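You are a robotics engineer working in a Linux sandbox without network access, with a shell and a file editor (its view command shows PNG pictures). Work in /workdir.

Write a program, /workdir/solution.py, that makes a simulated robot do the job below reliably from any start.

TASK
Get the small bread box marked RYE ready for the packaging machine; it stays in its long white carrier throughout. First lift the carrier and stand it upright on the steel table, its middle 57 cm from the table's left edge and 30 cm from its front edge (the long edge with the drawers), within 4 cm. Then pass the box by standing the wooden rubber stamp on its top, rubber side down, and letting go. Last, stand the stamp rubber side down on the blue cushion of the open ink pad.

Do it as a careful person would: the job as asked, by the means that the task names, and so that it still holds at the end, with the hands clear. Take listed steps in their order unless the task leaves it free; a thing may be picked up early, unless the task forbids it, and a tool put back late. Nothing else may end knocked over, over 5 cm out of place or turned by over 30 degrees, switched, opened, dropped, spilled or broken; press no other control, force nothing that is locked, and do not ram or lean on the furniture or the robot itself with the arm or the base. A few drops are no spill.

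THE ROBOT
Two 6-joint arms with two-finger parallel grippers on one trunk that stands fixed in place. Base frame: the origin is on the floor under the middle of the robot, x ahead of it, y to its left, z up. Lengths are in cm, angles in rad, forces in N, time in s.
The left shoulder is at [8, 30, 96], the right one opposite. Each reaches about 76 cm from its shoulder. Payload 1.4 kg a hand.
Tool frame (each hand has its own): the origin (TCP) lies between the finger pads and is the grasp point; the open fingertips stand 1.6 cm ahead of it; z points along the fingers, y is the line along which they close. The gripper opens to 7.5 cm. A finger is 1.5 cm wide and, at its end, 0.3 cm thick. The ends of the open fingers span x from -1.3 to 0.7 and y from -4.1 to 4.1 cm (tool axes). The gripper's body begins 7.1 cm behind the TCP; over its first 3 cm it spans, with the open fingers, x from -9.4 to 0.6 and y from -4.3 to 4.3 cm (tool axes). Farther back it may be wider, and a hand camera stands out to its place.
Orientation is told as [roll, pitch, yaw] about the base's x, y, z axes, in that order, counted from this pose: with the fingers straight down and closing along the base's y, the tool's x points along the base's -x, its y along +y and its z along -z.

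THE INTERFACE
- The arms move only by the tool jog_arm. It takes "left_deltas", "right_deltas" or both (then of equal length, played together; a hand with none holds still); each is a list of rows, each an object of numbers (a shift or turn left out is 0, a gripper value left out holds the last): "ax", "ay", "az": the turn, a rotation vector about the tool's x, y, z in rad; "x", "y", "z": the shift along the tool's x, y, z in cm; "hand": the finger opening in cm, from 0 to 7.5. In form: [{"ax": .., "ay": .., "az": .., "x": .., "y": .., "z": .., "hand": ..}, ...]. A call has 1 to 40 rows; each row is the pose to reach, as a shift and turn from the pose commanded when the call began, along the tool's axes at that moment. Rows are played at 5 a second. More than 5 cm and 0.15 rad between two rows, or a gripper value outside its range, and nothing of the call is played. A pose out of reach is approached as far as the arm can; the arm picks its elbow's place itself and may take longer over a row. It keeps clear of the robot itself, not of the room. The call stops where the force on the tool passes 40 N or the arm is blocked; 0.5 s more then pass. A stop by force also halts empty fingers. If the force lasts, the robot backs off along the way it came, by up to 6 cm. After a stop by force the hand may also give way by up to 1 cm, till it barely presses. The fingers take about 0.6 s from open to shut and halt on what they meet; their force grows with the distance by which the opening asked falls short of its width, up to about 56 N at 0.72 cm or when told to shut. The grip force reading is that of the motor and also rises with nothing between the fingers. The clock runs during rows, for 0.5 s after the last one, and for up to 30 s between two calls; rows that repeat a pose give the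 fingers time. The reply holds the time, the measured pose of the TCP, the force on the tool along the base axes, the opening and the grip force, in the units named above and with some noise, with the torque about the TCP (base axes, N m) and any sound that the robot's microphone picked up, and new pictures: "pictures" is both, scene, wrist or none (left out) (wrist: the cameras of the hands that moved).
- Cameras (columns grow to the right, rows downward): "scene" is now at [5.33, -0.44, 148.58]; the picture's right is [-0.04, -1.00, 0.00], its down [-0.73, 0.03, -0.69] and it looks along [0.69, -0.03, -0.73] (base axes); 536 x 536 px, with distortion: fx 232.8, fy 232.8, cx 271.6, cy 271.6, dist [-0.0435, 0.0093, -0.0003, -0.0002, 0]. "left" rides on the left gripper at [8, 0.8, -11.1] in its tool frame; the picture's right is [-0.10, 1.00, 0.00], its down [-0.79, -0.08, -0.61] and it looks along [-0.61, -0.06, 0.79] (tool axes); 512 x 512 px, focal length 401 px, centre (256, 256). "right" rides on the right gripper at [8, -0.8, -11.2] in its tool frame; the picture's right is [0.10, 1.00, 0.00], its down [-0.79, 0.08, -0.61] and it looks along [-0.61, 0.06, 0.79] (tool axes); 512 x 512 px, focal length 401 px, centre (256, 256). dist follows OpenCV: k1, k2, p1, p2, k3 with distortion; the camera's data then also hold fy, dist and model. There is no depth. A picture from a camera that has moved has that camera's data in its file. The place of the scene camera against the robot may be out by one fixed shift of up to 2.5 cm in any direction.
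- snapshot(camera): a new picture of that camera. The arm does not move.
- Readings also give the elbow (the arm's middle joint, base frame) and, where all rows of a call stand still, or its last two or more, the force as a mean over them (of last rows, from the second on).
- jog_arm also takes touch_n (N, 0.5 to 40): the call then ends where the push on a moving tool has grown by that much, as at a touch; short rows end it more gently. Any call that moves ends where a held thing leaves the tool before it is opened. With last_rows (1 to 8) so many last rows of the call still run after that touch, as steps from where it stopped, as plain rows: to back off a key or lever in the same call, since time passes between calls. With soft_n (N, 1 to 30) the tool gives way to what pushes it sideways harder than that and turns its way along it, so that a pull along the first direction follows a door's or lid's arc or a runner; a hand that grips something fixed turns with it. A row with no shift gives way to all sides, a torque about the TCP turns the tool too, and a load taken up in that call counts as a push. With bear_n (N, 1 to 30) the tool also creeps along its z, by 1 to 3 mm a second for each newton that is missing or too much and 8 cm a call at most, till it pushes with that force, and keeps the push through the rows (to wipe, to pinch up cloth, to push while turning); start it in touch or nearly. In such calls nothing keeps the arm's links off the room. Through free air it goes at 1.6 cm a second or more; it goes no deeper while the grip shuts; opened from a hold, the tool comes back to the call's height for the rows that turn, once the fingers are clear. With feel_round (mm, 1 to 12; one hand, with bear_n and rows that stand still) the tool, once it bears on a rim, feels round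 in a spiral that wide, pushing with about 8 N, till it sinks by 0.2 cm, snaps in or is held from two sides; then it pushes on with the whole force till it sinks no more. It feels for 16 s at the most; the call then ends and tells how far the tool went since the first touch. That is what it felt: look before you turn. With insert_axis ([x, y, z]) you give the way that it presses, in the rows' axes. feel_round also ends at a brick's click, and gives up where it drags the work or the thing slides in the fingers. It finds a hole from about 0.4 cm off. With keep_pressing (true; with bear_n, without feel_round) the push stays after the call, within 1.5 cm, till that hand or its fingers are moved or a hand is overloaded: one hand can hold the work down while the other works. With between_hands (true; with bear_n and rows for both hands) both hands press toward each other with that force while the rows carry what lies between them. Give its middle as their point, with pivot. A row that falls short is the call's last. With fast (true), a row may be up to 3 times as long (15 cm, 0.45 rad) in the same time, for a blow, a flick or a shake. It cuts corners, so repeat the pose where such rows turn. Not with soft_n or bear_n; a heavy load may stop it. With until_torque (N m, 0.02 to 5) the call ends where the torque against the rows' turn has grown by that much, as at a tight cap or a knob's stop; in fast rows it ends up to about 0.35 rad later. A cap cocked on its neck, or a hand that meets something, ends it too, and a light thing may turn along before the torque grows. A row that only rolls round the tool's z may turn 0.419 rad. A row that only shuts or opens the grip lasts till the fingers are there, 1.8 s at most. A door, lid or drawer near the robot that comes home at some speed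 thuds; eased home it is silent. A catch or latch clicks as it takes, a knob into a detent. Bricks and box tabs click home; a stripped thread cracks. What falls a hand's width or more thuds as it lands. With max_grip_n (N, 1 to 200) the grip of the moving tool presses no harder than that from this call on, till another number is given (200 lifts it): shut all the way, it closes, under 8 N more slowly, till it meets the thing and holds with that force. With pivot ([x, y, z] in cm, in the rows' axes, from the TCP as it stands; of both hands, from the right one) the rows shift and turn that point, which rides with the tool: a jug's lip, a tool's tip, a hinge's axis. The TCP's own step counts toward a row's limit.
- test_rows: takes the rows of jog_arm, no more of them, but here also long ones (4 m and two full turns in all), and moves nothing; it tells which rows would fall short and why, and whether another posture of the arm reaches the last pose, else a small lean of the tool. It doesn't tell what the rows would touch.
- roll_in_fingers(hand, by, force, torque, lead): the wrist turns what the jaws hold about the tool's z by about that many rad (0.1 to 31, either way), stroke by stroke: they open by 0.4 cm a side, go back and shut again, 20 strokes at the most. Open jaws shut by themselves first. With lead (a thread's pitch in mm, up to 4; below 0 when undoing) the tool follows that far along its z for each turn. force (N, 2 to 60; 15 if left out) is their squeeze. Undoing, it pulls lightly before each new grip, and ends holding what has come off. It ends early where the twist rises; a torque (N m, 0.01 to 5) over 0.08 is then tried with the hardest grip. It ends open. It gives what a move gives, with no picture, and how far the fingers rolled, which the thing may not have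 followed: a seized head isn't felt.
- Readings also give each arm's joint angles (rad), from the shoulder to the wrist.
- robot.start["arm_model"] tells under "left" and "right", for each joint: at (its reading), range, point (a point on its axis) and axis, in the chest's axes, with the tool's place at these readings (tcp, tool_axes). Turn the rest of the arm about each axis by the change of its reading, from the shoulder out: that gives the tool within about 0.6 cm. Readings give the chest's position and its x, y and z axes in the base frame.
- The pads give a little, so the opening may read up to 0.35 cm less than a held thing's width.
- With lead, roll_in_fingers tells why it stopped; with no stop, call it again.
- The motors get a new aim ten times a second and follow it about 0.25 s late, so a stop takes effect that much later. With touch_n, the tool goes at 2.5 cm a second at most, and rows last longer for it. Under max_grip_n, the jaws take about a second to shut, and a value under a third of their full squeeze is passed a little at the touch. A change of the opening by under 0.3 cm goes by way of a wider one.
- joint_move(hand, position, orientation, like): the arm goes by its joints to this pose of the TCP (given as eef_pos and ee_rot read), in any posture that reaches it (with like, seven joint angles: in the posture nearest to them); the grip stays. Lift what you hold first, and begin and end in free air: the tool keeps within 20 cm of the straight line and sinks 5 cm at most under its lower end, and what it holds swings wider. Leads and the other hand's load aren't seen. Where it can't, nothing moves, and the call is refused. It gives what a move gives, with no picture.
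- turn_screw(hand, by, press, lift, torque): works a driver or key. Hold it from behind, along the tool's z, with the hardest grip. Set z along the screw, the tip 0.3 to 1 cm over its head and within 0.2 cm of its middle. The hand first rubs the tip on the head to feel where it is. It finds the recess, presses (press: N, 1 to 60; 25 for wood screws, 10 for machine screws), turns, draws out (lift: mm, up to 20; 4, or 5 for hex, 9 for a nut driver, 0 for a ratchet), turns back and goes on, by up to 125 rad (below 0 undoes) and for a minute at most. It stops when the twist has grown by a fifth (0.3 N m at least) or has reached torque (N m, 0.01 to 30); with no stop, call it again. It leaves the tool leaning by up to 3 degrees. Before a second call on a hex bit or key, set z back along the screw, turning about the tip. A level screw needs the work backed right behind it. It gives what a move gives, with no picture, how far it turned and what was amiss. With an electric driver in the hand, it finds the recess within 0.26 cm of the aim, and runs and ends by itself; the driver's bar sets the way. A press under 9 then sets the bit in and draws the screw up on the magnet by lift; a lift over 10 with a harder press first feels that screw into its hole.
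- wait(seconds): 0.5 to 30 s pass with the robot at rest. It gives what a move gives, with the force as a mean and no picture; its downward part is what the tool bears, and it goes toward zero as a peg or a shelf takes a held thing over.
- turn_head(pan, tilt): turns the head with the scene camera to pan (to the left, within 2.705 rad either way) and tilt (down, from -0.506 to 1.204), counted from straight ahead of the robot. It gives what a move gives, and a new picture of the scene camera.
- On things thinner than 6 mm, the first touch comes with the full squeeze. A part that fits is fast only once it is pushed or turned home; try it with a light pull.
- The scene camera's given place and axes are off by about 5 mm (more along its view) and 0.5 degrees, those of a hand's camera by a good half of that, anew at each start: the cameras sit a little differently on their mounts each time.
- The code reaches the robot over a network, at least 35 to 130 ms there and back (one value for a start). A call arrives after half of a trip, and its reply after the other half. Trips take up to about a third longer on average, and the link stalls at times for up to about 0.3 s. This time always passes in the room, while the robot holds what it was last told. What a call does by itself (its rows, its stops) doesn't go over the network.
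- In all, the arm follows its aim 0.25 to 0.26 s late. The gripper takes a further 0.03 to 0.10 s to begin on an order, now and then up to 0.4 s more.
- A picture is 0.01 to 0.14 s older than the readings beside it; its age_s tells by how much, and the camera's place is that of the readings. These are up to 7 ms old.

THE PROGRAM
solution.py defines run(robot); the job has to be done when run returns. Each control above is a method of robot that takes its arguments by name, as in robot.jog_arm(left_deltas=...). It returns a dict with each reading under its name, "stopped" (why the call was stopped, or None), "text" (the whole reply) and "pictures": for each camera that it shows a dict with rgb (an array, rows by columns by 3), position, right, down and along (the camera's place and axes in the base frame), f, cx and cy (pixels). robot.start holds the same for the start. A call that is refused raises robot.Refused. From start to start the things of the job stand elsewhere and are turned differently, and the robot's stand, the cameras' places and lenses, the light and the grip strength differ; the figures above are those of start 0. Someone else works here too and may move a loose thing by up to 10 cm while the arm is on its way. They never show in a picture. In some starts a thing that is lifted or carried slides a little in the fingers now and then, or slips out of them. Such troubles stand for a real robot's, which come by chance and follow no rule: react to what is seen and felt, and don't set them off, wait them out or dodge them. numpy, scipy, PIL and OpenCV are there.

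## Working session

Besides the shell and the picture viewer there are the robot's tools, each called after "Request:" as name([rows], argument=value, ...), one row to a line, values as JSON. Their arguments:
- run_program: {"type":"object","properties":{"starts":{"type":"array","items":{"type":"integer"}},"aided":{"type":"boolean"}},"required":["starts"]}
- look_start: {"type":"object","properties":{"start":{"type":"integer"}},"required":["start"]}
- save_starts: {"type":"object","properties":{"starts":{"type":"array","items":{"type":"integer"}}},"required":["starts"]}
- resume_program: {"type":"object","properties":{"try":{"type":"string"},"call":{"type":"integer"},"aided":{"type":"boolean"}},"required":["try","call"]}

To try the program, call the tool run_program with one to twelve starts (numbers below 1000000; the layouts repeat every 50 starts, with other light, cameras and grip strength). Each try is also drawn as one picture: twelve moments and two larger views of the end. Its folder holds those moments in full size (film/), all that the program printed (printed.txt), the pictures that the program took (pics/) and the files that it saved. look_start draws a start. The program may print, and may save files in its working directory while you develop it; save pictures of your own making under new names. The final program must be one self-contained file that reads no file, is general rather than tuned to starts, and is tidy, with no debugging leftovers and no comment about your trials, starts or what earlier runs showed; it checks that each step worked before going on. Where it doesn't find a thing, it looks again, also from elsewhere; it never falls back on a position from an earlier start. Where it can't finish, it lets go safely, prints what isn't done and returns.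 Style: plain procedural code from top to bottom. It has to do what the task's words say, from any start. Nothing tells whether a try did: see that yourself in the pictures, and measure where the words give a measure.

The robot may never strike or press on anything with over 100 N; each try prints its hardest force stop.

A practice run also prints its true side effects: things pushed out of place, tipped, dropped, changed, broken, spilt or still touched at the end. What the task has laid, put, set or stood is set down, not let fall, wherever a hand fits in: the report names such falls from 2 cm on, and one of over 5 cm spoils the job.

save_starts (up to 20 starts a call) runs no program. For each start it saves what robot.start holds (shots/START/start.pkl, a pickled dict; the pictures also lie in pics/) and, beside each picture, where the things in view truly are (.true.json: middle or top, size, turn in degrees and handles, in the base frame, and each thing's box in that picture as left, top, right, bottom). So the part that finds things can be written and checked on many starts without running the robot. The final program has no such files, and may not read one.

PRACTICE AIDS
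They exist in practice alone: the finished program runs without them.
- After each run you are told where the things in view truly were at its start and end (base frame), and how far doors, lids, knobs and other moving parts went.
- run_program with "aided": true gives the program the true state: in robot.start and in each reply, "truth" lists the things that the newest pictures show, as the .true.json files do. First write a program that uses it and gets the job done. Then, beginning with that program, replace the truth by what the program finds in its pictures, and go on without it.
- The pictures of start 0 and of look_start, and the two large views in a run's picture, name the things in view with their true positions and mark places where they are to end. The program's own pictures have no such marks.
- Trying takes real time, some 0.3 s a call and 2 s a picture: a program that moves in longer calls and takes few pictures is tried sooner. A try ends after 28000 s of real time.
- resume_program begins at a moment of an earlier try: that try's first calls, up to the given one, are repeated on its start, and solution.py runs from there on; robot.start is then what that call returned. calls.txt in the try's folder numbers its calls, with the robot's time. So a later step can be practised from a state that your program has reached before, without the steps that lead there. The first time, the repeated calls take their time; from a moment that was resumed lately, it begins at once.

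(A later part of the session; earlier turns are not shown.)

Request:
run_program(starts=[712,713,714,715,716,717,718,719,720,721,722,723], aided=true)

```text
start 712: the program ran to its end; ended at 227 s after 137 calls; force stops 0; side effects: none; picture: runs/046_start712/film.png
truly, at the start (base frame, cm): walled loaf carrier middle [49.5, 0.7, 92.9], turned 0.0 degrees; buffer table top [75.0, -24.0, 86.0], turned -90.0 degrees; rubber stamp middle [47.4, 37.5, 89.9], turned -170.0 degrees; small rye bread box middle [50.0, 0.8, 92.0], turned -90.0 degrees; ink pad top [58.8, 26.9, 87.4], turned -3.0 degrees; ink pad middle [59.0, 30.5, 86.8], turned -3.0 degrees; tool drawer middle [52.5, 11.0, 74.3], slid to 0.0 (shut 0.0, open 36.0); supply drawer middle [52.5, -59.0, 74.3], slid to 0.0 (shut 0.0, open 36.0); bread block middle [75.0, -45.0, 91.9]; small white bread box middle [77.0, 41.8, 91.5], turned -92.0 degrees
truly, at the end (base frame, cm): walled loaf carrier middle [65.7, -9.1, 92.9], turned 1.0 degrees; buffer table top [75.0, -24.0, 86.0], turned -90.0 degrees; rubber stamp middle [58.3, 27.3, 91.3], turned 179.0 degrees; small rye bread box middle [66.2, -9.0, 92.0], turned -89.0 degrees; ink pad top [58.8, 26.9, 87.4], turned -3.0 degrees; supply drawer middle [52.5, -59.0, 74.3], slid to 0.0 (shut 0.0, open 36.0)
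truly, parts that move: tool drawer slides from 0 (shut) to 360 (open) mm: 0 at the start, 0 to 0 on the way, 0 at the end; supply drawer slides from 0 (shut) to 360 (open) mm: 0 at the start, 0 to 0 on the way, 0 at the end; feed pusher slides from 0 (shut) to 1280 (open) mm: 0 at the start, 0 to 0 on the way, 0 at the end
Done.

start 713: the program ran to its end; ended at 170 s after 91 calls; force stops 0; side effects: none; picture: runs/046_start713/film.png
truly, at the start (base frame, cm): walled loaf carrier middle [50.4, -25.1, 92.9], turned 0.0 degrees; buffer table top [80.0, -39.0, 86.0], turned -90.0 degrees; rubber stamp middle [46.0, 11.9, 89.9], turned -31.0 degrees; small rye bread box middle [50.9, -25.0, 92.0], turned -90.0 degrees; ink pad top [64.1, 6.8, 87.4], turned 16.0 degrees; ink pad middle [63.1, 10.3, 86.8], turned 16.0 degrees; tool drawer middle [57.5, -4.0, 74.3], slid to 0.0 (shut 0.0, open 36.0); small white bread box middle [77.9, 16.0, 91.5], turned -92.0 degrees
truly, at the end (base frame, cm): walled loaf carrier middle [69.8, -23.9, 92.9], turned 5.0 degrees; buffer table top [80.0, -39.0, 86.0], turned -90.0 degrees; rubber stamp middle [63.9, 6.3, 91.3], turned 18.0 degrees; small rye bread box middle [70.3, -23.7, 92.0], turned -85.0 degrees; ink pad top [64.1, 6.8, 87.4], turned 16.0 degrees
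truly, parts that move: tool drawer slides from 0 (shut) to 360 (open) mm: 0 at the start, 0 to 0 on the way, 0 at the end; supply drawer slides from 0 (shut) to 360 (open) mm: 0 at the start, 0 to 0 on the way, 0 at the end; feed pusher slides from 0 (shut) to 1280 (open) mm: 0 at the start, 0 to 0 on the way, 0 at the end
Done.

start 714: the program ran to its end; ended at 226 s after 130 calls; force stops 0; side effects: none; picture: runs/046_start714/film.png
truly, at the start (base frame, cm): walled loaf carrier middle [54.5, -11.8, 92.9], turned 0.0 degrees; buffer table top [80.0, -29.0, 86.0], turned -90.0 degrees; rubber stamp middle [47.7, 12.4, 89.9], turned -29.0 degrees; small rye bread box middle [55.0, -11.7, 92.0], turned -90.0 degrees; ink pad top [63.7, 15.2, 87.4], turned 87.0 degrees; ink pad middle [60.1, 15.4, 86.8], turned 87.0 degrees; tool drawer middle [57.5, 6.0, 74.3], slid to 0.0 (shut 0.0, open 36.0); small white bread box middle [82.0, 29.3, 91.5], turned -92.0 degrees
truly, at the end (base frame, cm): walled loaf carrier middle [70.8, -15.2, 92.9], turned 0.0 degrees; buffer table top [80.0, -29.0, 86.0], turned -90.0 degrees; rubber stamp middle [63.9, 14.8, 91.3], turned 86.0 degrees; small rye bread box middle [71.2, -15.1, 92.0], turned -90.0 degrees; ink pad top [63.7, 15.2, 87.4], turned 87.0 degrees
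truly, parts that move: tool drawer slides from 0 (shut) to 360 (open) mm: 0 at the start, 0 to 0 on the way, 0 at the end; supply drawer slides from 0 (shut) to 360 (open) mm: 0 at the start, 0 to 0 on the way, 0 at the end; feed pusher slides from 0 (shut) to 1280 (open) mm: 0 at the start, 0 to 0 on the way, 0 at the end
Done.

start 715: the program ran to its end; ended at 194 s after 113 calls; force stops 0; side effects: none; picture: runs/046_start715/film.png
truly, at the start (base frame, cm): walled loaf carrier middle [49.5, -5.1, 92.9], turned 0.0 degrees; buffer table top [75.0, -29.0, 86.0], turned -90.0 degrees; rubber stamp middle [41.1, 27.0, 89.9], turned -145.0 degrees; small rye bread box middle [50.0, -5.0, 92.0], turned -90.0 degrees; ink pad top [58.3, 37.1, 87.4], turned -151.0 degrees; ink pad middle [60.1, 33.9, 86.8], turned -151.0 degrees; tool drawer middle [52.5, 6.0, 74.3], slid to 0.0 (shut 0.0, open 36.0); supply drawer middle [52.5, -64.0, 74.3], slid to 0.0 (shut 0.0, open 36.0)
truly, at the end (base frame, cm): walled loaf carrier middle [65.9, -15.1, 92.9], turned 0.0 degrees; buffer table top [75.0, -29.0, 86.0], turned -90.0 degrees; rubber stamp middle [58.5, 36.9, 91.3], turned -152.0 degrees; small rye bread box middle [66.4, -15.0, 92.0], turned -90.0 degrees; ink pad top [58.3, 37.1, 87.4], turned -151.0 degrees; ink pad middle [60.1, 33.9, 86.8], turned -151.0 degrees
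truly, parts that move: tool drawer slides from 0 (shut) to 360 (open) mm: 0 at the start, 0 to 0 on the way, 0 at the end; supply drawer slides from 0 (shut) to 360 (open) mm: 0 at the start, 0 to 0 on the way, 0 at the end; feed pusher slides from 0 (shut) to 1280 (open) mm: 0 at the start, 0 to 0 on the way, 0 at the end; tunnel guard lid turns from 0 (shut) to 195 (open) degrees: -0 at the start, -0 to -0 on the way, -0 at the end
Done.

start 716: the program ran to its end; ended at 201 s after 116 calls; force stops 0; side effects: none; picture: runs/046_start716/film.png
truly, at the start (base frame, cm): walled loaf carrier middle [46.9, -15.1, 92.9], turned 0.0 degrees; buffer table top [80.0, -29.0, 86.0], turned -90.0 degrees; rubber stamp middle [43.8, 12.6, 89.9], turned 86.0 degrees; small rye bread box middle [47.4, -15.0, 92.0], turned -90.0 degrees; ink pad top [54.8, 16.0, 87.4], turned -90.0 degrees; ink pad middle [58.4, 16.0, 86.8], turned -90.0 degrees; tool drawer middle [57.5, 6.0, 74.3], slid to 0.0 (shut 0.0, open 36.0); small white bread box middle [74.4, 26.0, 91.5], turned -92.0 degrees
truly, at the end (base frame, cm): walled loaf carrier middle [70.9, -14.9, 92.9], turned 0.0 degrees; buffer table top [80.0, -29.0, 86.0], turned -90.0 degrees; rubber stamp middle [54.8, 16.4, 91.3], turned 89.0 degrees; small rye bread box middle [71.4, -14.7, 92.0], turned -90.0 degrees; ink pad top [54.8, 16.0, 87.4], turned -90.0 degrees
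truly, parts that move: tool drawer slides from 0 (shut) to 360 (open) mm: 0 at the start, 0 to 0 on the way, 0 at the end; supply drawer slides from 0 (shut) to 360 (open) mm: 0 at the start, 0 to 0 on the way, 0 at the end; feed pusher slides from 0 (shut) to 1280 (open) mm: 0 at the start, 0 to 0 on the way, 0 at the end
Done.

start 717: the program ran to its end; ended at 236 s after 138 calls; force stops 0; side effects: none; picture: runs/046_start717/film.png
truly, at the start (base frame, cm): walled loaf carrier middle [54.5, -8.6, 92.9], turned 0.0 degrees; buffer table top [80.0, -29.0, 86.0], turned -90.0 degrees; rubber stamp middle [47.8, 29.6, 89.9], turned 83.0 degrees; small rye bread box middle [55.0, -8.5, 92.0], turned -90.0 degrees; ink pad top [62.0, 26.2, 87.4], turned -11.0 degrees; ink pad middle [62.7, 29.8, 86.8], turned -11.0 degrees; tool drawer middle [57.5, 6.0, 74.3], slid to 0.0 (shut 0.0, open 36.0); small white bread box middle [82.0, 32.5, 91.5], turned -92.0 degrees
truly, at the end (base frame, cm): walled loaf carrier middle [70.9, -15.1, 92.9], turned 0.0 degrees; buffer table top [80.0, -29.0, 86.0], turned -90.0 degrees; rubber stamp middle [61.4, 25.7, 91.3], turned 169.0 degrees; small rye bread box middle [71.4, -15.0, 92.0], turned -90.0 degrees; ink pad top [62.0, 26.2, 87.4], turned -11.0 degrees
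truly, parts that move: tool drawer slides from 0 (shut) to 360 (open) mm: 0 at the start, 0 to 0 on the way, 0 at the end; supply drawer slides from 0 (shut) to 360 (open) mm: 0 at the start, 0 to 0 on the way, 0 at the end; feed pusher slides from 0 (shut) to 1280 (open) mm: 0 at the start, 0 to 0 on the way, 0 at the end
Done.

start 718: the program ran to its end; ended at 214 s after 120 calls; force stops 0; side effects: none; picture: runs/046_start718/film.png
truly, at the start (base frame, cm): walled loaf carrier middle [54.5, -13.9, 92.9], turned 0.0 degrees; buffer table top [80.0, -24.0, 86.0], turned -90.0 degrees; rubber stamp middle [47.0, 24.4, 89.9], turned -53.0 degrees; small rye bread box middle [55.0, -13.8, 92.0], turned -90.0 degrees; ink pad top [63.0, 31.8, 87.4], turned -93.0 degrees; ink pad middle [66.6, 31.6, 86.8], turned -93.0 degrees; tool drawer middle [57.5, 11.0, 74.3], slid to 0.0 (shut 0.0, open 36.0); supply drawer middle [57.5, -59.0, 74.3], slid to 0.0 (shut 0.0, open 36.0)
truly, at the end (base frame, cm): walled loaf carrier middle [71.0, -10.6, 92.9], turned -1.0 degrees; buffer table top [80.0, -24.0, 86.0], turned -90.0 degrees; rubber stamp middle [63.2, 31.5, 91.3], turned -94.0 degrees; small rye bread box middle [71.4, -10.5, 92.0], turned -91.0 degrees; ink pad top [63.0, 31.8, 87.4], turned -93.0 degrees
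truly, parts that move: tool drawer slides from 0 (shut) to 360 (open) mm: 0 at the start, 0 to 0 on the way, 0 at the end; supply drawer slides from 0 (shut) to 360 (open) mm: 0 at the start, 0 to 0 on the way, 0 at the end; feed pusher slides from 0 (shut) to 1280 (open) mm: 0 at the start, 0 to 0 on the way, 0 at the end
Done.

start 719: the program ran to its end; ended at 278 s after 163 calls; force stops 0; side effects: none; picture: runs/046_start719/film.png
truly, at the start (base frame, cm): walled loaf carrier middle [51.9, -20.1, 92.9], turned 0.0 degrees; buffer table top [85.0, -34.0, 86.0], turned -90.0 degrees; rubber stamp middle [50.4, 15.5, 89.9], turned -56.0 degrees; small rye bread box middle [52.4, -20.0, 92.0], turned -90.0 degrees; ink pad top [59.8, 11.0, 87.4], turned -90.0 degrees; ink pad middle [63.4, 11.0, 86.8], turned -90.0 degrees; tool drawer middle [62.5, 1.0, 74.3], slid to 0.0 (shut 0.0, open 36.0); small white bread box middle [79.4, 21.0, 91.5], turned -92.0 degrees
truly, at the end (base frame, cm): walled loaf carrier middle [74.1, -17.9, 92.9], turned 5.0 degrees; buffer table top [85.0, -34.0, 86.0], turned -90.0 degrees; rubber stamp middle [59.7, 9.9, 91.3], turned -91.0 degrees; small rye bread box middle [74.5, -17.6, 92.0], turned -85.0 degrees; ink pad top [59.8, 11.0, 87.4], turned -90.0 degrees
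truly, parts that move: tool drawer slides from 0 (shut) to 360 (open) mm: 0 at the start, 0 to 0 on the way, 0 at the end; supply drawer slides from 0 (shut) to 360 (open) mm: 0 at the start, 0 to 0 on the way, 0 at the end; feed pusher slides from 0 (shut) to 1280 (open) mm: 0 at the start, 0 to 0 on the way, 0 at the end
Done.

start 720: the program ran to its end; ended at 233 s after 135 calls; force stops 0; side effects: none; picture: runs/046_start720/film.png
truly, at the start (base frame, cm): walled loaf carrier middle [49.5, -0.8, 92.9], turned 0.0 degrees; buffer table top [75.0, -19.0, 86.0], turned -90.0 degrees; rubber stamp middle [45.6, 28.6, 89.9], turned 54.0 degrees; small rye bread box middle [50.0, -0.7, 92.0], turned -90.0 degrees; ink pad middle [57.7, 38.9, 86.8], turned 23.0 degrees; tool drawer middle [52.5, 16.0, 74.3], slid to 0.0 (shut 0.0, open 36.0); supply drawer middle [52.5, -54.0, 74.3], slid to 0.0 (shut 0.0, open 36.0); bread block middle [75.0, -40.0, 91.9]; small white bread box middle [77.0, 40.3, 91.5], turned -92.0 degrees
truly, at the end (base frame, cm): walled loaf carrier middle [65.4, -5.7, 92.9], turned -3.0 degrees; buffer table top [75.0, -19.0, 86.0], turned -90.0 degrees; rubber stamp middle [58.7, 36.0, 91.3], turned 22.0 degrees; small rye bread box middle [65.9, -5.6, 92.0], turned -93.0 degrees; ink pad top [59.1, 35.6, 87.4], turned 23.0 degrees; ink pad middle [57.7, 38.9, 86.8], turned 23.0 degrees; supply drawer middle [52.5, -54.0, 74.3], slid to 0.0 (shut 0.0, open 36.0)
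truly, parts that move: tool drawer slides from 0 (shut) to 360 (open) mm: 0 at the start, 0 to 0 on the way, 0 at the end; supply drawer slides from 0 (shut) to 360 (open) mm: 0 at the start, 0 to 0 on the way, 0 at the end; feed pusher slides from 0 (shut) to 1280 (open) mm: 0 at the start, 0 to 0 on the way, 0 at the end
Done.

start 721: the program ran to its end; ended at 205 s after 122 calls; force stops 0; side effects: none; picture: runs/046_start721/film.png
truly, at the start (base frame, cm): walled loaf carrier middle [41.7, -10.1, 92.9], turned 0.0 degrees; buffer table top [75.0, -24.0, 86.0], turned -90.0 degrees; rubber stamp middle [40.0, 23.4, 89.9], turned -44.0 degrees; small rye bread box middle [42.2, -10.0, 92.0], turned -90.0 degrees; ink pad top [63.7, 16.5, 87.4], turned 86.0 degrees; ink pad middle [60.1, 16.7, 86.8], turned 86.0 degrees; small white bread box middle [69.2, 31.0, 91.5], turned -92.0 degrees; tool drawer middle [52.5, 11.0, 74.3], slid to 0.0 (shut 0.0, open 36.0); supply drawer middle [52.5, -59.0, 74.3], slid to 0.0 (shut 0.0, open 36.0); bread block middle [75.0, -45.0, 91.9]; writing pad middle [75.0, -65.0, 86.4], turned -94.0 degrees
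truly, at the end (base frame, cm): walled loaf carrier middle [65.5, -10.9, 92.9], turned 0.0 degrees; buffer table top [75.0, -24.0, 86.0], turned -90.0 degrees; rubber stamp middle [64.2, 16.7, 91.3], turned -96.0 degrees; small rye bread box middle [66.0, -10.7, 92.0], turned -90.0 degrees; ink pad top [63.7, 16.5, 87.4], turned 86.0 degrees; supply drawer middle [52.5, -59.0, 74.3], slid to 0.0 (shut 0.0, open 36.0)
truly, parts that move: tool drawer slides from 0 (shut) to 360 (open) mm: 0 at the start, 0 to 0 on the way, 0 at the end; supply drawer slides from 0 (shut) to 360 (open) mm: 0 at the start, 0 to 0 on the way, 0 at the end; feed pusher slides from 0 (shut) to 1280 (open) mm: 0 at the start, 0 to 0 on the way, 0 at the end
Done.

start 722: the program ran to its end; ended at 194 s after 112 calls; force stops 0; side effects: none; picture: runs/046_start722/film.png
truly, at the start (base frame, cm): walled loaf carrier middle [44.5, -2.7, 92.9], turned 0.0 degrees; buffer table top [70.0, -24.0, 86.0], turned -90.0 degrees; rubber stamp middle [35.9, 21.9, 89.9], turned 161.0 degrees; small rye bread box middle [45.0, -2.6, 92.0], turned -90.0 degrees; ink pad top [59.4, 22.3, 87.4], turned -165.0 degrees; ink pad middle [60.3, 18.8, 86.8], turned -165.0 degrees; tool drawer middle [47.5, 11.0, 74.3], slid to 0.0 (shut 0.0, open 36.0); supply drawer middle [47.5, -59.0, 74.3], slid to 0.0 (shut 0.0, open 36.0); small white bread box middle [72.0, 38.4, 91.5], turned -92.0 degrees; bread block middle [70.0, -45.0, 91.9]
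truly, at the end (base frame, cm): walled loaf carrier middle [60.9, -10.0, 92.9], turned 0.0 degrees; buffer table top [70.0, -24.0, 86.0], turned -90.0 degrees; rubber stamp middle [58.9, 22.5, 91.3], turned -168.0 degrees; small rye bread box middle [61.4, -9.9, 92.0], turned -90.0 degrees; ink pad top [59.4, 22.3, 87.4], turned -165.0 degrees; supply drawer middle [47.5, -59.0, 74.3], slid to 0.0 (shut 0.0, open 36.0)
truly, parts that move: tool drawer slides from 0 (shut) to 360 (open) mm: 0 at the start, 0 to 0 on the way, 0 at the end; supply drawer slides from 0 (shut) to 360 (open) mm: 0 at the start, 0 to 0 on the way, 0 at the end; feed pusher slides from 0 (shut) to 1280 (open) mm: 0 at the start, 0 to 0 on the way, 0 at the end
Done.

start 723: the program ran to its end; ended at 197 s after 116 calls; force stops 0; side effects: none; picture: runs/046_start723/film.png
truly, at the start (base frame, cm): walled loaf carrier middle [44.5, -10.4, 92.9], turned 0.0 degrees; buffer table top [70.0, -29.0, 86.0], turned -90.0 degrees; rubber stamp middle [37.2, 20.0, 89.9], turned -153.0 degrees; small rye bread box middle [45.0, -10.3, 92.0], turned -90.0 degrees; ink pad top [52.5, 20.9, 87.4], turned -33.0 degrees; ink pad middle [54.5, 23.9, 86.8], turned -33.0 degrees; supply drawer middle [47.5, -64.0, 74.3], slid to 0.0 (shut 0.0, open 36.0); tool drawer middle [47.5, 6.0, 74.3], slid to 0.0 (shut 0.0, open 36.0); small white bread box middle [72.0, 30.7, 91.5], turned -92.0 degrees; bread block middle [70.0, -50.0, 91.9]; writing pad middle [70.0, -70.0, 86.4], turned -94.0 degrees
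truly, at the end (base frame, cm): walled loaf carrier middle [61.0, -14.1, 92.9], turned 0.0 degrees; buffer table top [70.0, -29.0, 86.0], turned -90.0 degrees; rubber stamp middle [52.7, 20.5, 91.3], turned 146.0 degrees; small rye bread box middle [61.5, -13.9, 92.0], turned -90.0 degrees; ink pad top [52.5, 20.9, 87.4], turned -33.0 degrees; supply drawer middle [47.5, -64.0, 74.3], slid to 0.0 (shut 0.0, open 36.0); ink pad middle [54.5, 23.9, 86.8], turned -33.0 degrees
truly, parts that move: supply drawer slides from 0 (shut) to 360 (open) mm: 0 at the start, 0 to 0 on the way, 0 at the end; tool drawer slides from 0 (shut) to 360 (open) mm: 0 at the start, 0 to 0 on the way, 0 at the end; feed pusher slides from 0 (shut) to 1280 (open) mm: 0 at the start, 0 to 0 on the way, 0 at the end
Done.
```

```bash
cd /workdir/runs; for d in 046_*; do echo "$d: $(grep TEXT $d/log.txt | sed 's/; the commanded.*//; s/ *TEXT//' | tr '\n' '|')"; done; for d in 045_start702 045_start706; do echo == $d; grep -B6 -A26 "left the tool" $d/log.txt | grep -v snapshot | cut -c1-130; grep "dip 4[2-9]" $d/log.txt | head -4; done
```

```text
046_start712: 
046_start713: 
046_start714:  stopped in row 1 (left hand): the held thing left the tool|
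046_start715: 
046_start716:  stopped in row 7 (right hand): the held thing left the tool|
046_start717: 
046_start718:  stopped in row 5 (right hand): the arm was blocked|
046_start719:  stopped in row 4 (left hand): the held thing left the tool| stopped in row 4 (right hand): the held thing left the tool|
046_start720: 
046_start721: 
046_start722: 
046_start723: 
== 045_start702
#72 r [70.8, -15.9, 106.7] dip 18 hd 10 q 0.95 Fz -4 w 3.02 t 131
      = rubber stamp [69.9, -15.5, 102.1] y169.0 t4
      = rubber stamp [70.0, -15.0, 101.4] y167.0 t0
>> stamp held (<70.4 -14.3 98.3 y-12 t9>, 0.81)
#74 r [70.8, -15.8, 107.0] dip 18 hd 10 q 0.95 Fz 2 w 0.00 t 132
   TEXT stopped in row 1 (right hand): the held thing left the tool; the commanded pose is now the measured one
#75 r [70.8, -15.8, 106.9] dip 18 hd 10 q 0.95 Fz 2 w 0.00 t 133
#76 r [70.8, -15.8, 106.8] dip 18 hd 10 q 0.95 Fz 2 w 7.48 t 135
#77 r [68.1, -16.4, 112.5] dip 19 hd 10 q 0.83 Fz -3 w 7.48 t 137
#78 r [28.1, -48.1, 110.3] dip 35 hd -26 q 1.98 Fz 2 w 7.48 t 141
#79 joint_move ['left', [28.0, 48.0, 110.0], [2.7755575615628914e-17, -0.9599310885968811, 0.43633231299858233], [-0.841, -0.545, 
#80 joint_move ['right', [28.0, -48.0, 110.0], [-2.7755575615628914e-17, -0.9599310885968811, -0.43633231299858233], [-0.833, -0.5
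#81 turn_head [0.08, 0.87]
>> survey {carrier: <70.9 -14.6 86.0 y0 t0>, lid: <71.4 -14.2 97.5 y-3 t0>, cushion: <62.9 23.1 87.4 y41 t0>, boxes: (<78.6 26.2 8
>> stamp plan (right, table, [47.32, -5.5, 86.0], 22, 20, 30, 9.57)
#82 r [58.6, -18.8, 109.9] dip 39 hd 19 q 0.93 Fz -4 w 7.48 t 153
>> stamp first (<70.6 -13.8 98.2 y164 t7>, 0.85)
#84 r [67.3, -16.5, 104.8] dip 21 hd 20 q 1.21 Fz -4 w 7.48 t 157
>> stamp near (<70.2 -14.2 98.3 y166 t7>, 0.83)
#86 r [70.6, -15.0, 104.0] dip 21 hd 20 q 0.95 Fz -2 w 7.48 t 161
>> stamp near (<70.2 -14.3 98.2 y164 t8>, 0.81)
#88 r [70.6, -14.9, 104.1] dip 21 hd 20 q 0.95 Fz 1 w 2.84 t 163
      = rubber stamp [70.0, -15.1, 101.4] y166.0 t1
#89 r [70.5, -14.9, 106.4] dip 22 hd 20 q 0.79 Fz -4 w 2.84 t 165
      = rubber stamp [70.0, -15.1, 103.8] y166.0 t1
>> stamp held (<70.2 -14.3 100.6 y164 t8>, 0.80)
#91 r [47.8, -6.0, 95.2] dip 23 hd 30 q 2.21 Fz 4 w 2.84 t 171
      = rubber stamp [47.5, -6.7, 92.7] y177.0 t1
#7 l [36.2, -1.5, 101.0] dip 43 hd 1 q 1.52 Fz -4 w 7.51 t 24
#7 r [36.5, -27.5, 101.1] dip 43 hd 1 q 2.22 Fz -0 w 7.51 t 24
#40 r [56.0, -19.9, 101.3] dip 43 hd 19 q 1.45 Fz -2 w 7.51 t 69
== 045_start706
#23 l [53.8, 17.9, 105.7] dip 27 hd -1 q 1.76 Fz -2 w 0.00 t 38
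#23 r [51.4, -19.0, 101.1] dip 32 hd 3 q 1.90 Fz -8 w 0.78 t 38
      = walled loaf carrier [51.5, -1.0, 95.0] y3.0 t6
>> carry ({left: 1.08, right: 1.40}, {left: 3.60, right: 0.30})
#25 r [50.9, -19.1, 100.4] dip 34 hd 2 q 1.90 Fz -2 w 0.78 t 39
   TEXT stopped in row 1 (left hand): the held thing left the tool; the commanded pose is now the measured one
      = walled loaf carrier [51.4, -1.1, 94.7] y3.0 t5
#26 r [51.2, -18.7, 97.1] dip 33 hd 2 q 2.00 Fz 2 w 0.81 t 41
      = walled loaf carrier [51.8, -0.5, 93.0] y3.0 t0
#27 l [53.8, 18.0, 105.7] dip 27 hd -1 q 1.76 Fz -1 w 0.00 t 42
#27 r [51.2, -18.7, 96.9] dip 33 hd 2 q 2.01 Fz -1 w 0.78 t 42
      = walled loaf carrier [51.8, -0.5, 92.9] y3.0 t0
#28 l [53.8, 18.0, 105.7] dip 27 hd -1 q 1.76 Fz 0 w 7.51 t 44
#28 r [51.4, -18.7, 97.1] dip 33 hd 2 q 2.01 Fz -0 w 7.48 t 44
#29 l [42.1, 18.1, 112.9] dip 26 hd -1 q 1.84 Fz 4 w 7.51 t 47
#29 r [40.0, -19.0, 104.7] dip 31 hd 3 q 2.15 Fz 0 w 7.48 t 47
#30 l [27.9, 47.9, 109.9] dip 35 hd 25 q 2.00 Fz -3 w 7.51 t 50
#30 r [28.1, -47.8, 109.9] dip 33 hd -25 q 2.02 Fz -3 w 7.48 t 50
#31 joint_move ['left', [28.0, 48.0, 110.0], [2.7755575615628914e-17, -0.9599310885968811, 0.43633231299858233], [-0.84, -0.546, 0
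#32 joint_move ['right', [28.0, -48.0, 110.0], [-2.7755575615628914e-17, -0.9599310885968811, -0.43633231299858233], [-0.841, -0.5
#33 turn_head [0.08, 0.87]
>> survey {carrier: <51.8 -0.4 86.0 y3 t0>, lid: <52.3 -0.2 97.5 y2 t0>, cushion: <62.7 39.1 87.4 y91 t0>, boxes: (<77.4 42.8 86.0
>> off goal [-14.26, 4.58, -0.0]
#34 l [36.8, 12.2, 100.8] dip 43 hd 3 q 1.97 Fz -3 w 7.51 t 59
#34 r [38.1, -13.8, 100.7] dip 44 hd 3 q 2.01 Fz -2 w 7.48 t 59
>> carrier by hands {left: <51.5 -1.2 86.1 y2 t2>, right: <51.8 0.1 86.3 y3 t1>}
>> carry plan (<66.0 -5.1 86.0 y0 t0>, {left: <-1.7 19.0 9.7 y180 t125>, right: <-1.9 -18.6 10.7 y180 t120>})
#38 l [48.8, 17.8, 98.6] dip 36 hd 2 q 1.98 Fz -1 w 7.51 t 63
#38 r [50.5, -18.7, 99.9] dip 30 hd 3 q 2.03 Fz -0 w 7.48 t 63
#7 l [35.1, 14.3, 100.8] dip 44 hd -0 q 2.07 Fz -3 w 7.51 t 22
#7 r [35.0, -12.1, 100.7] dip 44 hd -0 q 2.02 Fz -1 w 7.51 t 22
#34 l [36.8, 12.2, 100.8] dip 43 hd 3 q 1.97 Fz -3 w 7.51 t 59
#34 r [38.1, -13.8, 100.7] dip 44 hd 3 q 2.01 Fz -2 w 7.48 t 59
```

Request:
run_program(starts=[724,725,726,727,728,729,730,731,732,733,734,735], aided=true)

```text
start 724: the program ran to its end; ended at 237 s after 136 calls; force stops 0; side effects: none; picture: runs/047_start724/film.png
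truly, at the start (base frame, cm): walled loaf carrier middle [49.5, -1.1, 92.9], turned 0.0 degrees; buffer table top [75.0, -24.0, 86.0], turned -90.0 degrees; small rye bread box middle [50.0, -1.0, 92.0], turned -90.0 degrees; ink pad top [60.9, 31.0, 87.4], turned 26.0 degrees; ink pad middle [59.3, 34.3, 86.8], turned 26.0 degrees; tool drawer middle [52.5, 11.0, 74.3], slid to 0.0 (shut 0.0, open 36.0); supply drawer middle [52.5, -59.0, 74.3], slid to 0.0 (shut 0.0, open 36.0); bread block middle [75.0, -45.0, 91.9]
truly, at the end (base frame, cm): walled loaf carrier middle [65.9, -10.4, 92.9], turned 0.0 degrees; buffer table top [75.0, -24.0, 86.0], turned -90.0 degrees; rubber stamp middle [60.2, 30.6, 91.3], turned -155.0 degrees; small rye bread box middle [66.4, -10.3, 92.0], turned -90.0 degrees; ink pad top [60.9, 31.0, 87.4], turned 26.0 degrees; ink pad middle [59.3, 34.3, 86.8], turned 26.0 degrees; supply drawer middle [52.5, -59.0, 74.3], slid to 0.0 (shut 0.0, open 36.0)
truly, parts that move: tool drawer slides from 0 (shut) to 360 (open) mm: 0 at the start, 0 to 0 on the way, 0 at the end; supply drawer slides from 0 (shut) to 360 (open) mm: 0 at the start, 0 to 0 on the way, 0 at the end; feed pusher slides from 0 (shut) to 1280 (open) mm: 0 at the start, 0 to 0 on the way, 0 at the end
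Done.

start 725: the program ran to its end; ended at 161 s after 92 calls; force stops 0; side effects: none; picture: runs/047_start725/film.png
truly, at the start (base frame, cm): walled loaf carrier middle [43.7, -10.1, 92.9], turned 0.0 degrees; buffer table top [75.0, -24.0, 86.0], turned -90.0 degrees; rubber stamp middle [39.2, 14.2, 89.9], turned -129.0 degrees; small rye bread box middle [44.2, -10.0, 92.0], turned -90.0 degrees; ink pad top [51.6, 21.0, 87.4], turned -90.0 degrees; ink pad middle [55.2, 21.0, 86.8], turned -90.0 degrees; tool drawer middle [52.5, 11.0, 74.3], slid to 0.0 (shut 0.0, open 36.0); supply drawer middle [52.5, -59.0, 74.3], slid to 0.0 (shut 0.0, open 36.0); small white bread box middle [71.2, 31.0, 91.5], turned -92.0 degrees; bread block middle [75.0, -45.0, 91.9]; writing pad middle [75.0, -65.0, 86.4], turned -94.0 degrees
truly, at the end (base frame, cm): walled loaf carrier middle [65.5, -11.2, 92.9], turned 3.0 degrees; buffer table top [75.0, -24.0, 86.0], turned -90.0 degrees; rubber stamp middle [51.5, 21.2, 91.3], turned -87.0 degrees; small rye bread box middle [66.0, -11.1, 92.0], turned -87.0 degrees; ink pad top [51.6, 21.0, 87.4], turned -90.0 degrees; ink pad middle [55.2, 21.0, 86.8], turned -90.0 degrees; supply drawer middle [52.5, -59.0, 74.3], slid to 0.0 (shut 0.0, open 36.0)
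truly, parts that move: tool drawer slides from 0 (shut) to 360 (open) mm: 0 at the start, 0 to 0 on the way, 0 at the end; supply drawer slides from 0 (shut) to 360 (open) mm: 0 at the start, 0 to 0 on the way, 0 at the end; feed pusher slides from 0 (shut) to 1280 (open) mm: 0 at the start, 0 to 0 on the way, 0 at the end
Done.

start 726: the program ran to its end; ended at 213 s after 113 calls; force stops 0; side effects: none; picture: runs/047_start726/film.png
truly, at the start (base frame, cm): walled loaf carrier middle [54.5, -20.2, 92.9], turned 0.0 degrees; buffer table top [80.0, -29.0, 86.0], turned -90.0 degrees; rubber stamp middle [43.8, 12.3, 89.9], turned 76.0 degrees; small rye bread box middle [55.0, -20.1, 92.0], turned -90.0 degrees; ink pad top [64.8, 11.5, 87.4], turned 1.0 degrees; ink pad middle [64.7, 15.1, 86.8], turned 1.0 degrees; tool drawer middle [57.5, 6.0, 74.3], slid to 0.0 (shut 0.0, open 36.0); small white bread box middle [82.0, 20.9, 91.5], turned -92.0 degrees
truly, at the end (base frame, cm): walled loaf carrier middle [70.6, -15.4, 92.9], turned 0.0 degrees; buffer table top [80.0, -29.0, 86.0], turned -90.0 degrees; rubber stamp middle [64.8, 11.4, 91.3], turned -1.0 degrees; small rye bread box middle [71.1, -15.3, 92.0], turned -90.0 degrees; ink pad top [64.8, 11.5, 87.4], turned 1.0 degrees
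truly, parts that move: tool drawer slides from 0 (shut) to 360 (open) mm: 0 at the start, 0 to 0 on the way, 0 at the end; supply drawer slides from 0 (shut) to 360 (open) mm: 0 at the start, 0 to 0 on the way, 0 at the end; feed pusher slides from 0 (shut) to 1280 (open) mm: 0 at the start, 0 to 0 on the way, 0 at the end
Done.

start 727: the program ran to its end; ended at 243 s after 137 calls; force stops 0; side effects: none; picture: runs/047_start727/film.png
truly, at the start (base frame, cm): walled loaf carrier middle [54.5, -1.2, 92.9], turned 0.0 degrees; buffer table top [80.0, -19.0, 86.0], turned -90.0 degrees; rubber stamp middle [48.8, 27.9, 89.9], turned -128.0 degrees; small rye bread box middle [55.0, -1.1, 92.0], turned -90.0 degrees; ink pad middle [62.4, 38.9, 86.8], turned 90.0 degrees; tool drawer middle [57.5, 16.0, 74.3], slid to 0.0 (shut 0.0, open 36.0); supply drawer middle [57.5, -54.0, 74.3], slid to 0.0 (shut 0.0, open 36.0); bread block middle [80.0, -40.0, 91.9]; small white bread box middle [82.0, 39.9, 91.5], turned -92.0 degrees
truly, at the end (base frame, cm): walled loaf carrier middle [70.9, -5.1, 92.9], turned 0.0 degrees; buffer table top [80.0, -19.0, 86.0], turned -90.0 degrees; rubber stamp middle [66.4, 38.9, 91.3], turned -89.0 degrees; small rye bread box middle [71.4, -4.9, 92.0], turned -90.0 degrees; ink pad top [66.0, 38.9, 87.4], turned 90.0 degrees; ink pad middle [62.4, 38.9, 86.8], turned 90.0 degrees
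truly, parts that move: tool drawer slides from 0 (shut) to 360 (open) mm: 0 at the start, 0 to 0 on the way, 0 at the end; supply drawer slides from 0 (shut) to 360 (open) mm: 0 at the start, 0 to 0 on the way, 0 at the end; feed pusher slides from 0 (shut) to 1280 (open) mm: 0 at the start, 0 to 0 on the way, 0 at the end
Done.

start 728: the program ran to its end; ended at 193 s after 116 calls; force stops 0; side effects: none; picture: runs/047_start728/film.png
truly, at the start (base frame, cm): walled loaf carrier middle [49.5, -9.0, 92.9], turned 0.0 degrees; buffer table top [75.0, -34.0, 86.0], turned -90.0 degrees; rubber stamp middle [43.9, 16.4, 89.9], turned -109.0 degrees; small rye bread box middle [50.0, -8.9, 92.0], turned -90.0 degrees; ink pad top [62.9, 24.7, 87.4], turned 30.0 degrees; ink pad middle [61.1, 27.8, 86.8], turned 30.0 degrees; tool drawer middle [52.5, 1.0, 74.3], slid to 0.0 (shut 0.0, open 36.0); small white bread box middle [77.0, 32.1, 91.5], turned -92.0 degrees
truly, at the end (base frame, cm): walled loaf carrier middle [65.9, -19.4, 92.9], turned 0.0 degrees; buffer table top [75.0, -34.0, 86.0], turned -90.0 degrees; rubber stamp middle [62.4, 25.1, 91.3], turned -151.0 degrees; small rye bread box middle [66.4, -19.3, 92.0], turned -90.0 degrees; ink pad top [62.9, 24.7, 87.4], turned 30.0 degrees
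truly, parts that move: tool drawer slides from 0 (shut) to 360 (open) mm: 0 at the start, 0 to 0 on the way, 0 at the end; supply drawer slides from 0 (shut) to 360 (open) mm: 0 at the start, 0 to 0 on the way, 0 at the end; feed pusher slides from 0 (shut) to 1280 (open) mm: 0 at the start, 0 to 0 on the way, 0 at the end
Done.

start 729: the program ran to its end; ended at 299 s after 136 calls; force stops 0; side effects: none; picture: runs/047_start729/film.png
truly, at the start (base frame, cm): walled loaf carrier middle [48.5, -5.1, 92.9], turned 0.0 degrees; buffer table top [80.0, -19.0, 86.0], turned -90.0 degrees; rubber stamp middle [45.6, 23.0, 89.9], turned 17.0 degrees; small rye bread box middle [49.0, -5.0, 92.0], turned -90.0 degrees; ink pad top [64.3, 32.9, 87.4], turned 96.0 degrees; ink pad middle [60.7, 32.5, 86.8], turned 96.0 degrees; tool drawer middle [57.5, 16.0, 74.3], slid to 0.0 (shut 0.0, open 36.0); supply drawer middle [57.5, -54.0, 74.3], slid to 0.0 (shut 0.0, open 36.0)
truly, at the end (base frame, cm): walled loaf carrier middle [70.5, -6.1, 92.9], turned 0.0 degrees; buffer table top [80.0, -19.0, 86.0], turned -90.0 degrees; rubber stamp middle [65.3, 32.6, 91.3], turned 96.0 degrees; small rye bread box middle [71.0, -6.0, 92.0], turned -90.0 degrees; ink pad top [64.3, 32.9, 87.4], turned 96.0 degrees
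truly, parts that move: tool drawer slides from 0 (shut) to 360 (open) mm: 0 at the start, 0 to 0 on the way, 0 at the end; supply drawer slides from 0 (shut) to 360 (open) mm: 0 at the start, 0 to 0 on the way, 0 at the end; feed pusher slides from 0 (shut) to 1280 (open) mm: 0 at the start, 0 to 0 on the way, 0 at the end
Done.

start 730: the program ran to its end; ended at 171 s after 96 calls; force stops 0; side effects: none; picture: runs/047_start730/film.png
truly, at the start (base frame, cm): walled loaf carrier middle [47.6, -15.1, 92.9], turned 0.0 degrees; buffer table top [80.0, -29.0, 86.0], turned -90.0 degrees; rubber stamp middle [43.4, 15.6, 89.9], turned 108.0 degrees; small rye bread box middle [48.1, -15.0, 92.0], turned -90.0 degrees; ink pad top [55.5, 16.0, 87.4], turned -90.0 degrees; ink pad middle [59.1, 16.0, 86.8], turned -90.0 degrees; tool drawer middle [57.5, 6.0, 74.3], slid to 0.0 (shut 0.0, open 36.0); small white bread box middle [75.1, 26.0, 91.5], turned -92.0 degrees; supply drawer middle [57.5, -64.0, 74.3], slid to 0.0 (shut 0.0, open 36.0)
truly, at the end (base frame, cm): walled loaf carrier middle [70.8, -14.8, 92.9], turned 0.0 degrees; buffer table top [80.0, -29.0, 86.0], turned -90.0 degrees; rubber stamp middle [55.0, 15.9, 91.3], turned 86.0 degrees; small rye bread box middle [71.3, -14.6, 92.0], turned -90.0 degrees; ink pad top [55.5, 16.0, 87.4], turned -90.0 degrees
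truly, parts that move: tool drawer slides from 0 (shut) to 360 (open) mm: 0 at the start, 0 to 0 on the way, 0 at the end; supply drawer slides from 0 (shut) to 360 (open) mm: 0 at the start, 0 to 0 on the way, 0 at the end; feed pusher slides from 0 (shut) to 1280 (open) mm: 0 at the start, 0 to 0 on the way, 0 at the end
Done.

start 731: the program ran to its end; ended at 228 s after 134 calls; force stops 0; side effects: none; picture: runs/047_start731/film.png
truly, at the start (base frame, cm): walled loaf carrier middle [49.5, -5.2, 92.9], turned 0.0 degrees; buffer table top [75.0, -24.0, 86.0], turned -90.0 degrees; rubber stamp middle [43.7, 28.3, 89.9], turned 154.0 degrees; small rye bread box middle [50.0, -5.1, 92.0], turned -90.0 degrees; ink pad top [60.5, 27.4, 87.4], turned 130.0 degrees; ink pad middle [57.7, 25.1, 86.8], turned 130.0 degrees; tool drawer middle [52.5, 11.0, 74.3], slid to 0.0 (shut 0.0, open 36.0); small white bread box middle [77.0, 35.9, 91.5], turned -92.0 degrees; supply drawer middle [52.5, -59.0, 74.3], slid to 0.0 (shut 0.0, open 36.0)
truly, at the end (base frame, cm): walled loaf carrier middle [65.7, -9.2, 92.9], turned 1.0 degrees; buffer table top [75.0, -24.0, 86.0], turned -90.0 degrees; rubber stamp middle [60.7, 27.1, 91.3], turned 131.0 degrees; small rye bread box middle [66.2, -9.0, 92.0], turned -89.0 degrees; ink pad top [60.5, 27.4, 87.4], turned 130.0 degrees; supply drawer middle [52.5, -59.0, 74.3], slid to 0.0 (shut 0.0, open 36.0)
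truly, parts that move: tool drawer slides from 0 (shut) to 360 (open) mm: 0 at the start, 0 to 0 on the way, 0 at the end; supply drawer slides from 0 (shut) to 360 (open) mm: 0 at the start, 0 to 0 on the way, 0 at the end; feed pusher slides from 0 (shut) to 1280 (open) mm: 0 at the start, 0 to 0 on the way, 0 at the end
Done.

start 732: the program ran to its end; ended at 202 s after 115 calls; force stops 0; side effects: none; picture: runs/047_start732/film.png
truly, at the start (base frame, cm): walled loaf carrier middle [49.5, -15.2, 92.9], turned 0.0 degrees; buffer table top [75.0, -34.0, 86.0], turned -90.0 degrees; rubber stamp middle [40.1, 23.0, 89.9], turned 150.0 degrees; small rye bread box middle [50.0, -15.1, 92.0], turned -90.0 degrees; ink pad top [63.2, 22.3, 87.4], turned 175.0 degrees; ink pad middle [62.9, 18.7, 86.8], turned 175.0 degrees; tool drawer middle [52.5, 1.0, 74.3], slid to 0.0 (shut 0.0, open 36.0)
truly, at the end (base frame, cm): walled loaf carrier middle [66.0, -20.7, 92.9], turned 0.0 degrees; buffer table top [75.0, -34.0, 86.0], turned -90.0 degrees; rubber stamp middle [63.3, 22.2, 91.3], turned 174.0 degrees; small rye bread box middle [66.5, -20.6, 92.0], turned -90.0 degrees; ink pad top [63.2, 22.3, 87.4], turned 174.0 degrees
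truly, parts that move: tool drawer slides from 0 (shut) to 360 (open) mm: 0 at the start, 0 to 0 on the way, 0 at the end; supply drawer slides from 0 (shut) to 360 (open) mm: 0 at the start, 0 to 0 on the way, 0 at the end; feed pusher slides from 0 (shut) to 1280 (open) mm: 0 at the start, 0 to 0 on the way, 0 at the end
Done.

start 733: the program ran to its end; ended at 190 s after 113 calls; force stops 0; side effects: none; picture: runs/047_start733/film.png
truly, at the start (base frame, cm): walled loaf carrier middle [44.5, -5.2, 92.9], turned 0.0 degrees; buffer table top [70.0, -29.0, 86.0], turned -90.0 degrees; rubber stamp middle [40.9, 23.8, 89.9], turned -95.0 degrees; small rye bread box middle [45.0, -5.1, 92.0], turned -90.0 degrees; ink pad top [56.5, 32.9, 87.4], turned 130.0 degrees; ink pad middle [53.7, 30.6, 86.8], turned 130.0 degrees; supply drawer middle [47.5, -64.0, 74.3], slid to 0.0 (shut 0.0, open 36.0); tool drawer middle [47.5, 6.0, 74.3], slid to 0.0 (shut 0.0, open 36.0); bread block middle [70.0, -50.0, 91.9]; small white bread box middle [72.0, 35.9, 91.5], turned -92.0 degrees; writing pad middle [70.0, -70.0, 86.4], turned -94.0 degrees
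truly, at the end (base frame, cm): walled loaf carrier middle [61.0, -15.1, 92.9], turned -1.0 degrees; buffer table top [70.0, -29.0, 86.0], turned -90.0 degrees; rubber stamp middle [56.1, 32.5, 91.3], turned -49.0 degrees; small rye bread box middle [61.5, -15.0, 92.0], turned -91.0 degrees; ink pad top [56.5, 32.9, 87.4], turned 130.0 degrees; ink pad middle [53.7, 30.6, 86.8], turned 130.0 degrees; supply drawer middle [47.5, -64.0, 74.3], slid to 0.0 (shut 0.0, open 36.0)
truly, parts that move: supply drawer slides from 0 (shut) to 360 (open) mm: 0 at the start, 0 to 0 on the way, 0 at the end; tool drawer slides from 0 (shut) to 360 (open) mm: 0 at the start, 0 to 0 on the way, 0 at the end; feed pusher slides from 0 (shut) to 1280 (open) mm: 0 at the start, 0 to 0 on the way, 0 at the end; tunnel guard lid turns from 0 (shut) to 195 (open) degrees: -0 at the start, -0 to -0 on the way, -0 at the end
Done.

start 734: the program ran to its end; ended at 255 s after 137 calls; force stops 0; side effects: none; picture: runs/047_start734/film.png
truly, at the start (base frame, cm): walled loaf carrier middle [54.5, -1.6, 92.9], turned 0.0 degrees; buffer table top [80.0, -19.0, 86.0], turned -90.0 degrees; rubber stamp middle [50.3, 22.6, 89.9], turned -179.0 degrees; small rye bread box middle [55.0, -1.5, 92.0], turned -90.0 degrees; ink pad top [65.6, 31.4, 87.4], turned -165.0 degrees; ink pad middle [66.6, 27.9, 86.8], turned -165.0 degrees; tool drawer middle [57.5, 16.0, 74.3], slid to 0.0 (shut 0.0, open 36.0); supply drawer middle [57.5, -54.0, 74.3], slid to 0.0 (shut 0.0, open 36.0); bread block middle [80.0, -40.0, 91.9]; small white bread box middle [82.0, 39.5, 91.5], turned -92.0 degrees
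truly, at the end (base frame, cm): walled loaf carrier middle [70.9, -5.7, 92.9], turned -1.0 degrees; buffer table top [80.0, -19.0, 86.0], turned -90.0 degrees; rubber stamp middle [64.9, 31.0, 91.3], turned -166.0 degrees; small rye bread box middle [71.4, -5.6, 92.0], turned -91.0 degrees; ink pad top [65.6, 31.4, 87.4], turned -165.0 degrees
truly, parts that move: tool drawer slides from 0 (shut) to 360 (open) mm: 0 at the start, 0 to 0 on the way, 0 at the end; supply drawer slides from 0 (shut) to 360 (open) mm: 0 at the start, 0 to 0 on the way, 0 at the end; feed pusher slides from 0 (shut) to 1280 (open) mm: 0 at the start, 0 to 0 on the way, 0 at the end
Done.

start 735: the program ran to its end; ended at 302 s after 185 calls; force stops 0; side effects: none; picture: runs/047_start735/film.png
truly, at the start (base frame, cm): walled loaf carrier middle [49.5, -4.0, 92.9], turned 0.0 degrees; buffer table top [75.0, -24.0, 86.0], turned -90.0 degrees; rubber stamp middle [45.5, 26.0, 89.9], turned -164.0 degrees; small rye bread box middle [50.0, -3.9, 92.0], turned -90.0 degrees; ink pad top [59.5, 36.4, 87.4], turned 96.0 degrees; ink pad middle [55.9, 36.0, 86.8], turned 96.0 degrees; tool drawer middle [52.5, 11.0, 74.3], slid to 0.0 (shut 0.0, open 36.0); supply drawer middle [52.5, -59.0, 74.3], slid to 0.0 (shut 0.0, open 36.0); bread block middle [75.0, -45.0, 91.9]
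truly, at the end (base frame, cm): walled loaf carrier middle [66.1, -9.7, 92.9], turned 2.0 degrees; buffer table top [75.0, -24.0, 86.0], turned -90.0 degrees; rubber stamp middle [59.9, 36.8, 91.3], turned -84.0 degrees; small rye bread box middle [66.6, -9.5, 92.0], turned -88.0 degrees; ink pad top [59.5, 36.4, 87.4], turned 96.0 degrees; ink pad middle [55.9, 36.0, 86.8], turned 96.0 degrees; supply drawer middle [52.5, -59.0, 74.3], slid to 0.0 (shut 0.0, open 36.0)
truly, parts that move: tool drawer slides from 0 (shut) to 360 (open) mm: 0 at the start, 0 to 0 on the way, 0 at the end; supply drawer slides from 0 (shut) to 360 (open) mm: 0 at the start, 0 to 0 on the way, 0 at the end; feed pusher slides from 0 (shut) to 1280 (open) mm: 0 at the start, 0 to 0 on the way, 0 at the end
Done.
```

```bash
cd /workdir/runs; for d in 047_*; do echo "$d: $(grep TEXT $d/log.txt | sed 's/; the commanded.*//; s/ *TEXT//' | tr '\n' '|')"; done; for d in 045_start702 047_start729 047_start735; do echo == $d; grep "stamp plan\|TEXT\|stamp put\|off goal\|righting\|on cushion" $d/log.txt | cut -c1-130; done; grep -o "^#[0-9]* [lr].* t [0-9]*$" 047_start729/log.txt | awk '{print $1,$NF}' | uniq | awk '{if(NR>1 && $2-p>11) print $1, $2-p; p=$2}' | tr '\n' ';'
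```

```text
047_start724: 
047_start725: 
047_start726: 
047_start727: 
047_start728: 
047_start729: 
047_start730: 
047_start731: 
047_start732: 
047_start733: 
047_start734: 
047_start735:  stopped in row 1 (right hand): the held thing left the tool| stopped in row 1 (right hand): the held thing left the tool|
== 045_start702
>> off goal [-0.51, 0.58, -0.0]
>> stamp plan (right, lid, [70.08, -14.52, 97.5], 18, 40, 20, 16.91)
>> stamp put (<70.5 -15.2 98.4 y-9 t7>, 0.85)
>> stamp plan (right, table, [47.32, -5.5, 86.0], 18, 10, 30, 10.07)
   TEXT stopped in row 1 (right hand): the held thing left the tool; the commanded pose is now the measured one
>> stamp plan (right, table, [47.32, -5.5, 86.0], 22, 20, 30, 9.57)
>> stamp put (<48.3 -4.9 86.7 y-5 t8>, 0.86)
>> stamp plan (left, cushion, [62.87, 23.13, 87.4], 35, -50, 0, 3.55)
>> stamp put (<63.6 22.5 86.3 y39 t2>, 0.85)
>> on cushion ([-0.04, -0.89, -0.02], 0.05, -0.06, [-2.06, -0.8])
== 047_start729
>> off goal [-0.46, -0.66, 0.0]
>> stamp plan (right, lid, [70.8, -6.49, 97.5], 14, 30, 20, 21.71)
>> stamp put (<71.2 -6.5 96.4 y3 t3>, 0.79)
>> stamp plan (right, table, [48.0, -13.73, 86.0], 9, 10, 20, 13.68)
>> righting plan None
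>> righting plan None
>> righting plan None
>> stamp plan (right, table, [48.0, -13.73, 86.0], 18, 20, 30, 11.99)
>> stamp put (<48.2 -14.4 84.6 y13 t2>, 0.82)
>> stamp plan (left, cushion, [65.05, 32.81, 87.4], 35, -60, 20, 3.73)
>> stamp put (<65.9 32.6 85.7 y94 t2>, 0.82)
>> on cushion ([-0.33, -1.35, 0.02], -0.29, 0.04, [-1.76, -0.34])
== 047_start735
   TEXT stopped in row 1 (right hand): the held thing left the tool; the commanded pose is now the measured one
>> off goal [-17.19, 6.73, 0.0]
   TEXT stopped in row 1 (right hand): the held thing left the tool; the commanded pose is now the measured one
>> off goal [-18.01, 7.65, 0.0]
>> off goal [-18.19, 7.95, 0.0]
>> off goal [0.11, 0.53, -0.0]
>> stamp plan (right, lid, [65.78, -9.08, 97.5], 26, 50, 30, 18.32)
>> stamp put (<66.0 -9.2 97.9 y-3 t3>, 0.84)
>> stamp plan (right, table, [42.5, -17.83, 86.0], 26, 20, 30, 9.19)
>> stamp put (<43.2 -17.8 86.2 y6 t2>, 0.83)
>> stamp plan (left, cushion, [59.67, 37.15, 87.4], 35, -70, 20, 3.57)
>> stamp put (<60.9 36.5 87.3 y96 t5>, 0.84)
>> on cushion ([0.36, -0.76, 0.01], -1.82, 0.02, [-1.69, -0.85])
#7 14;#75 14;#85 63;
```

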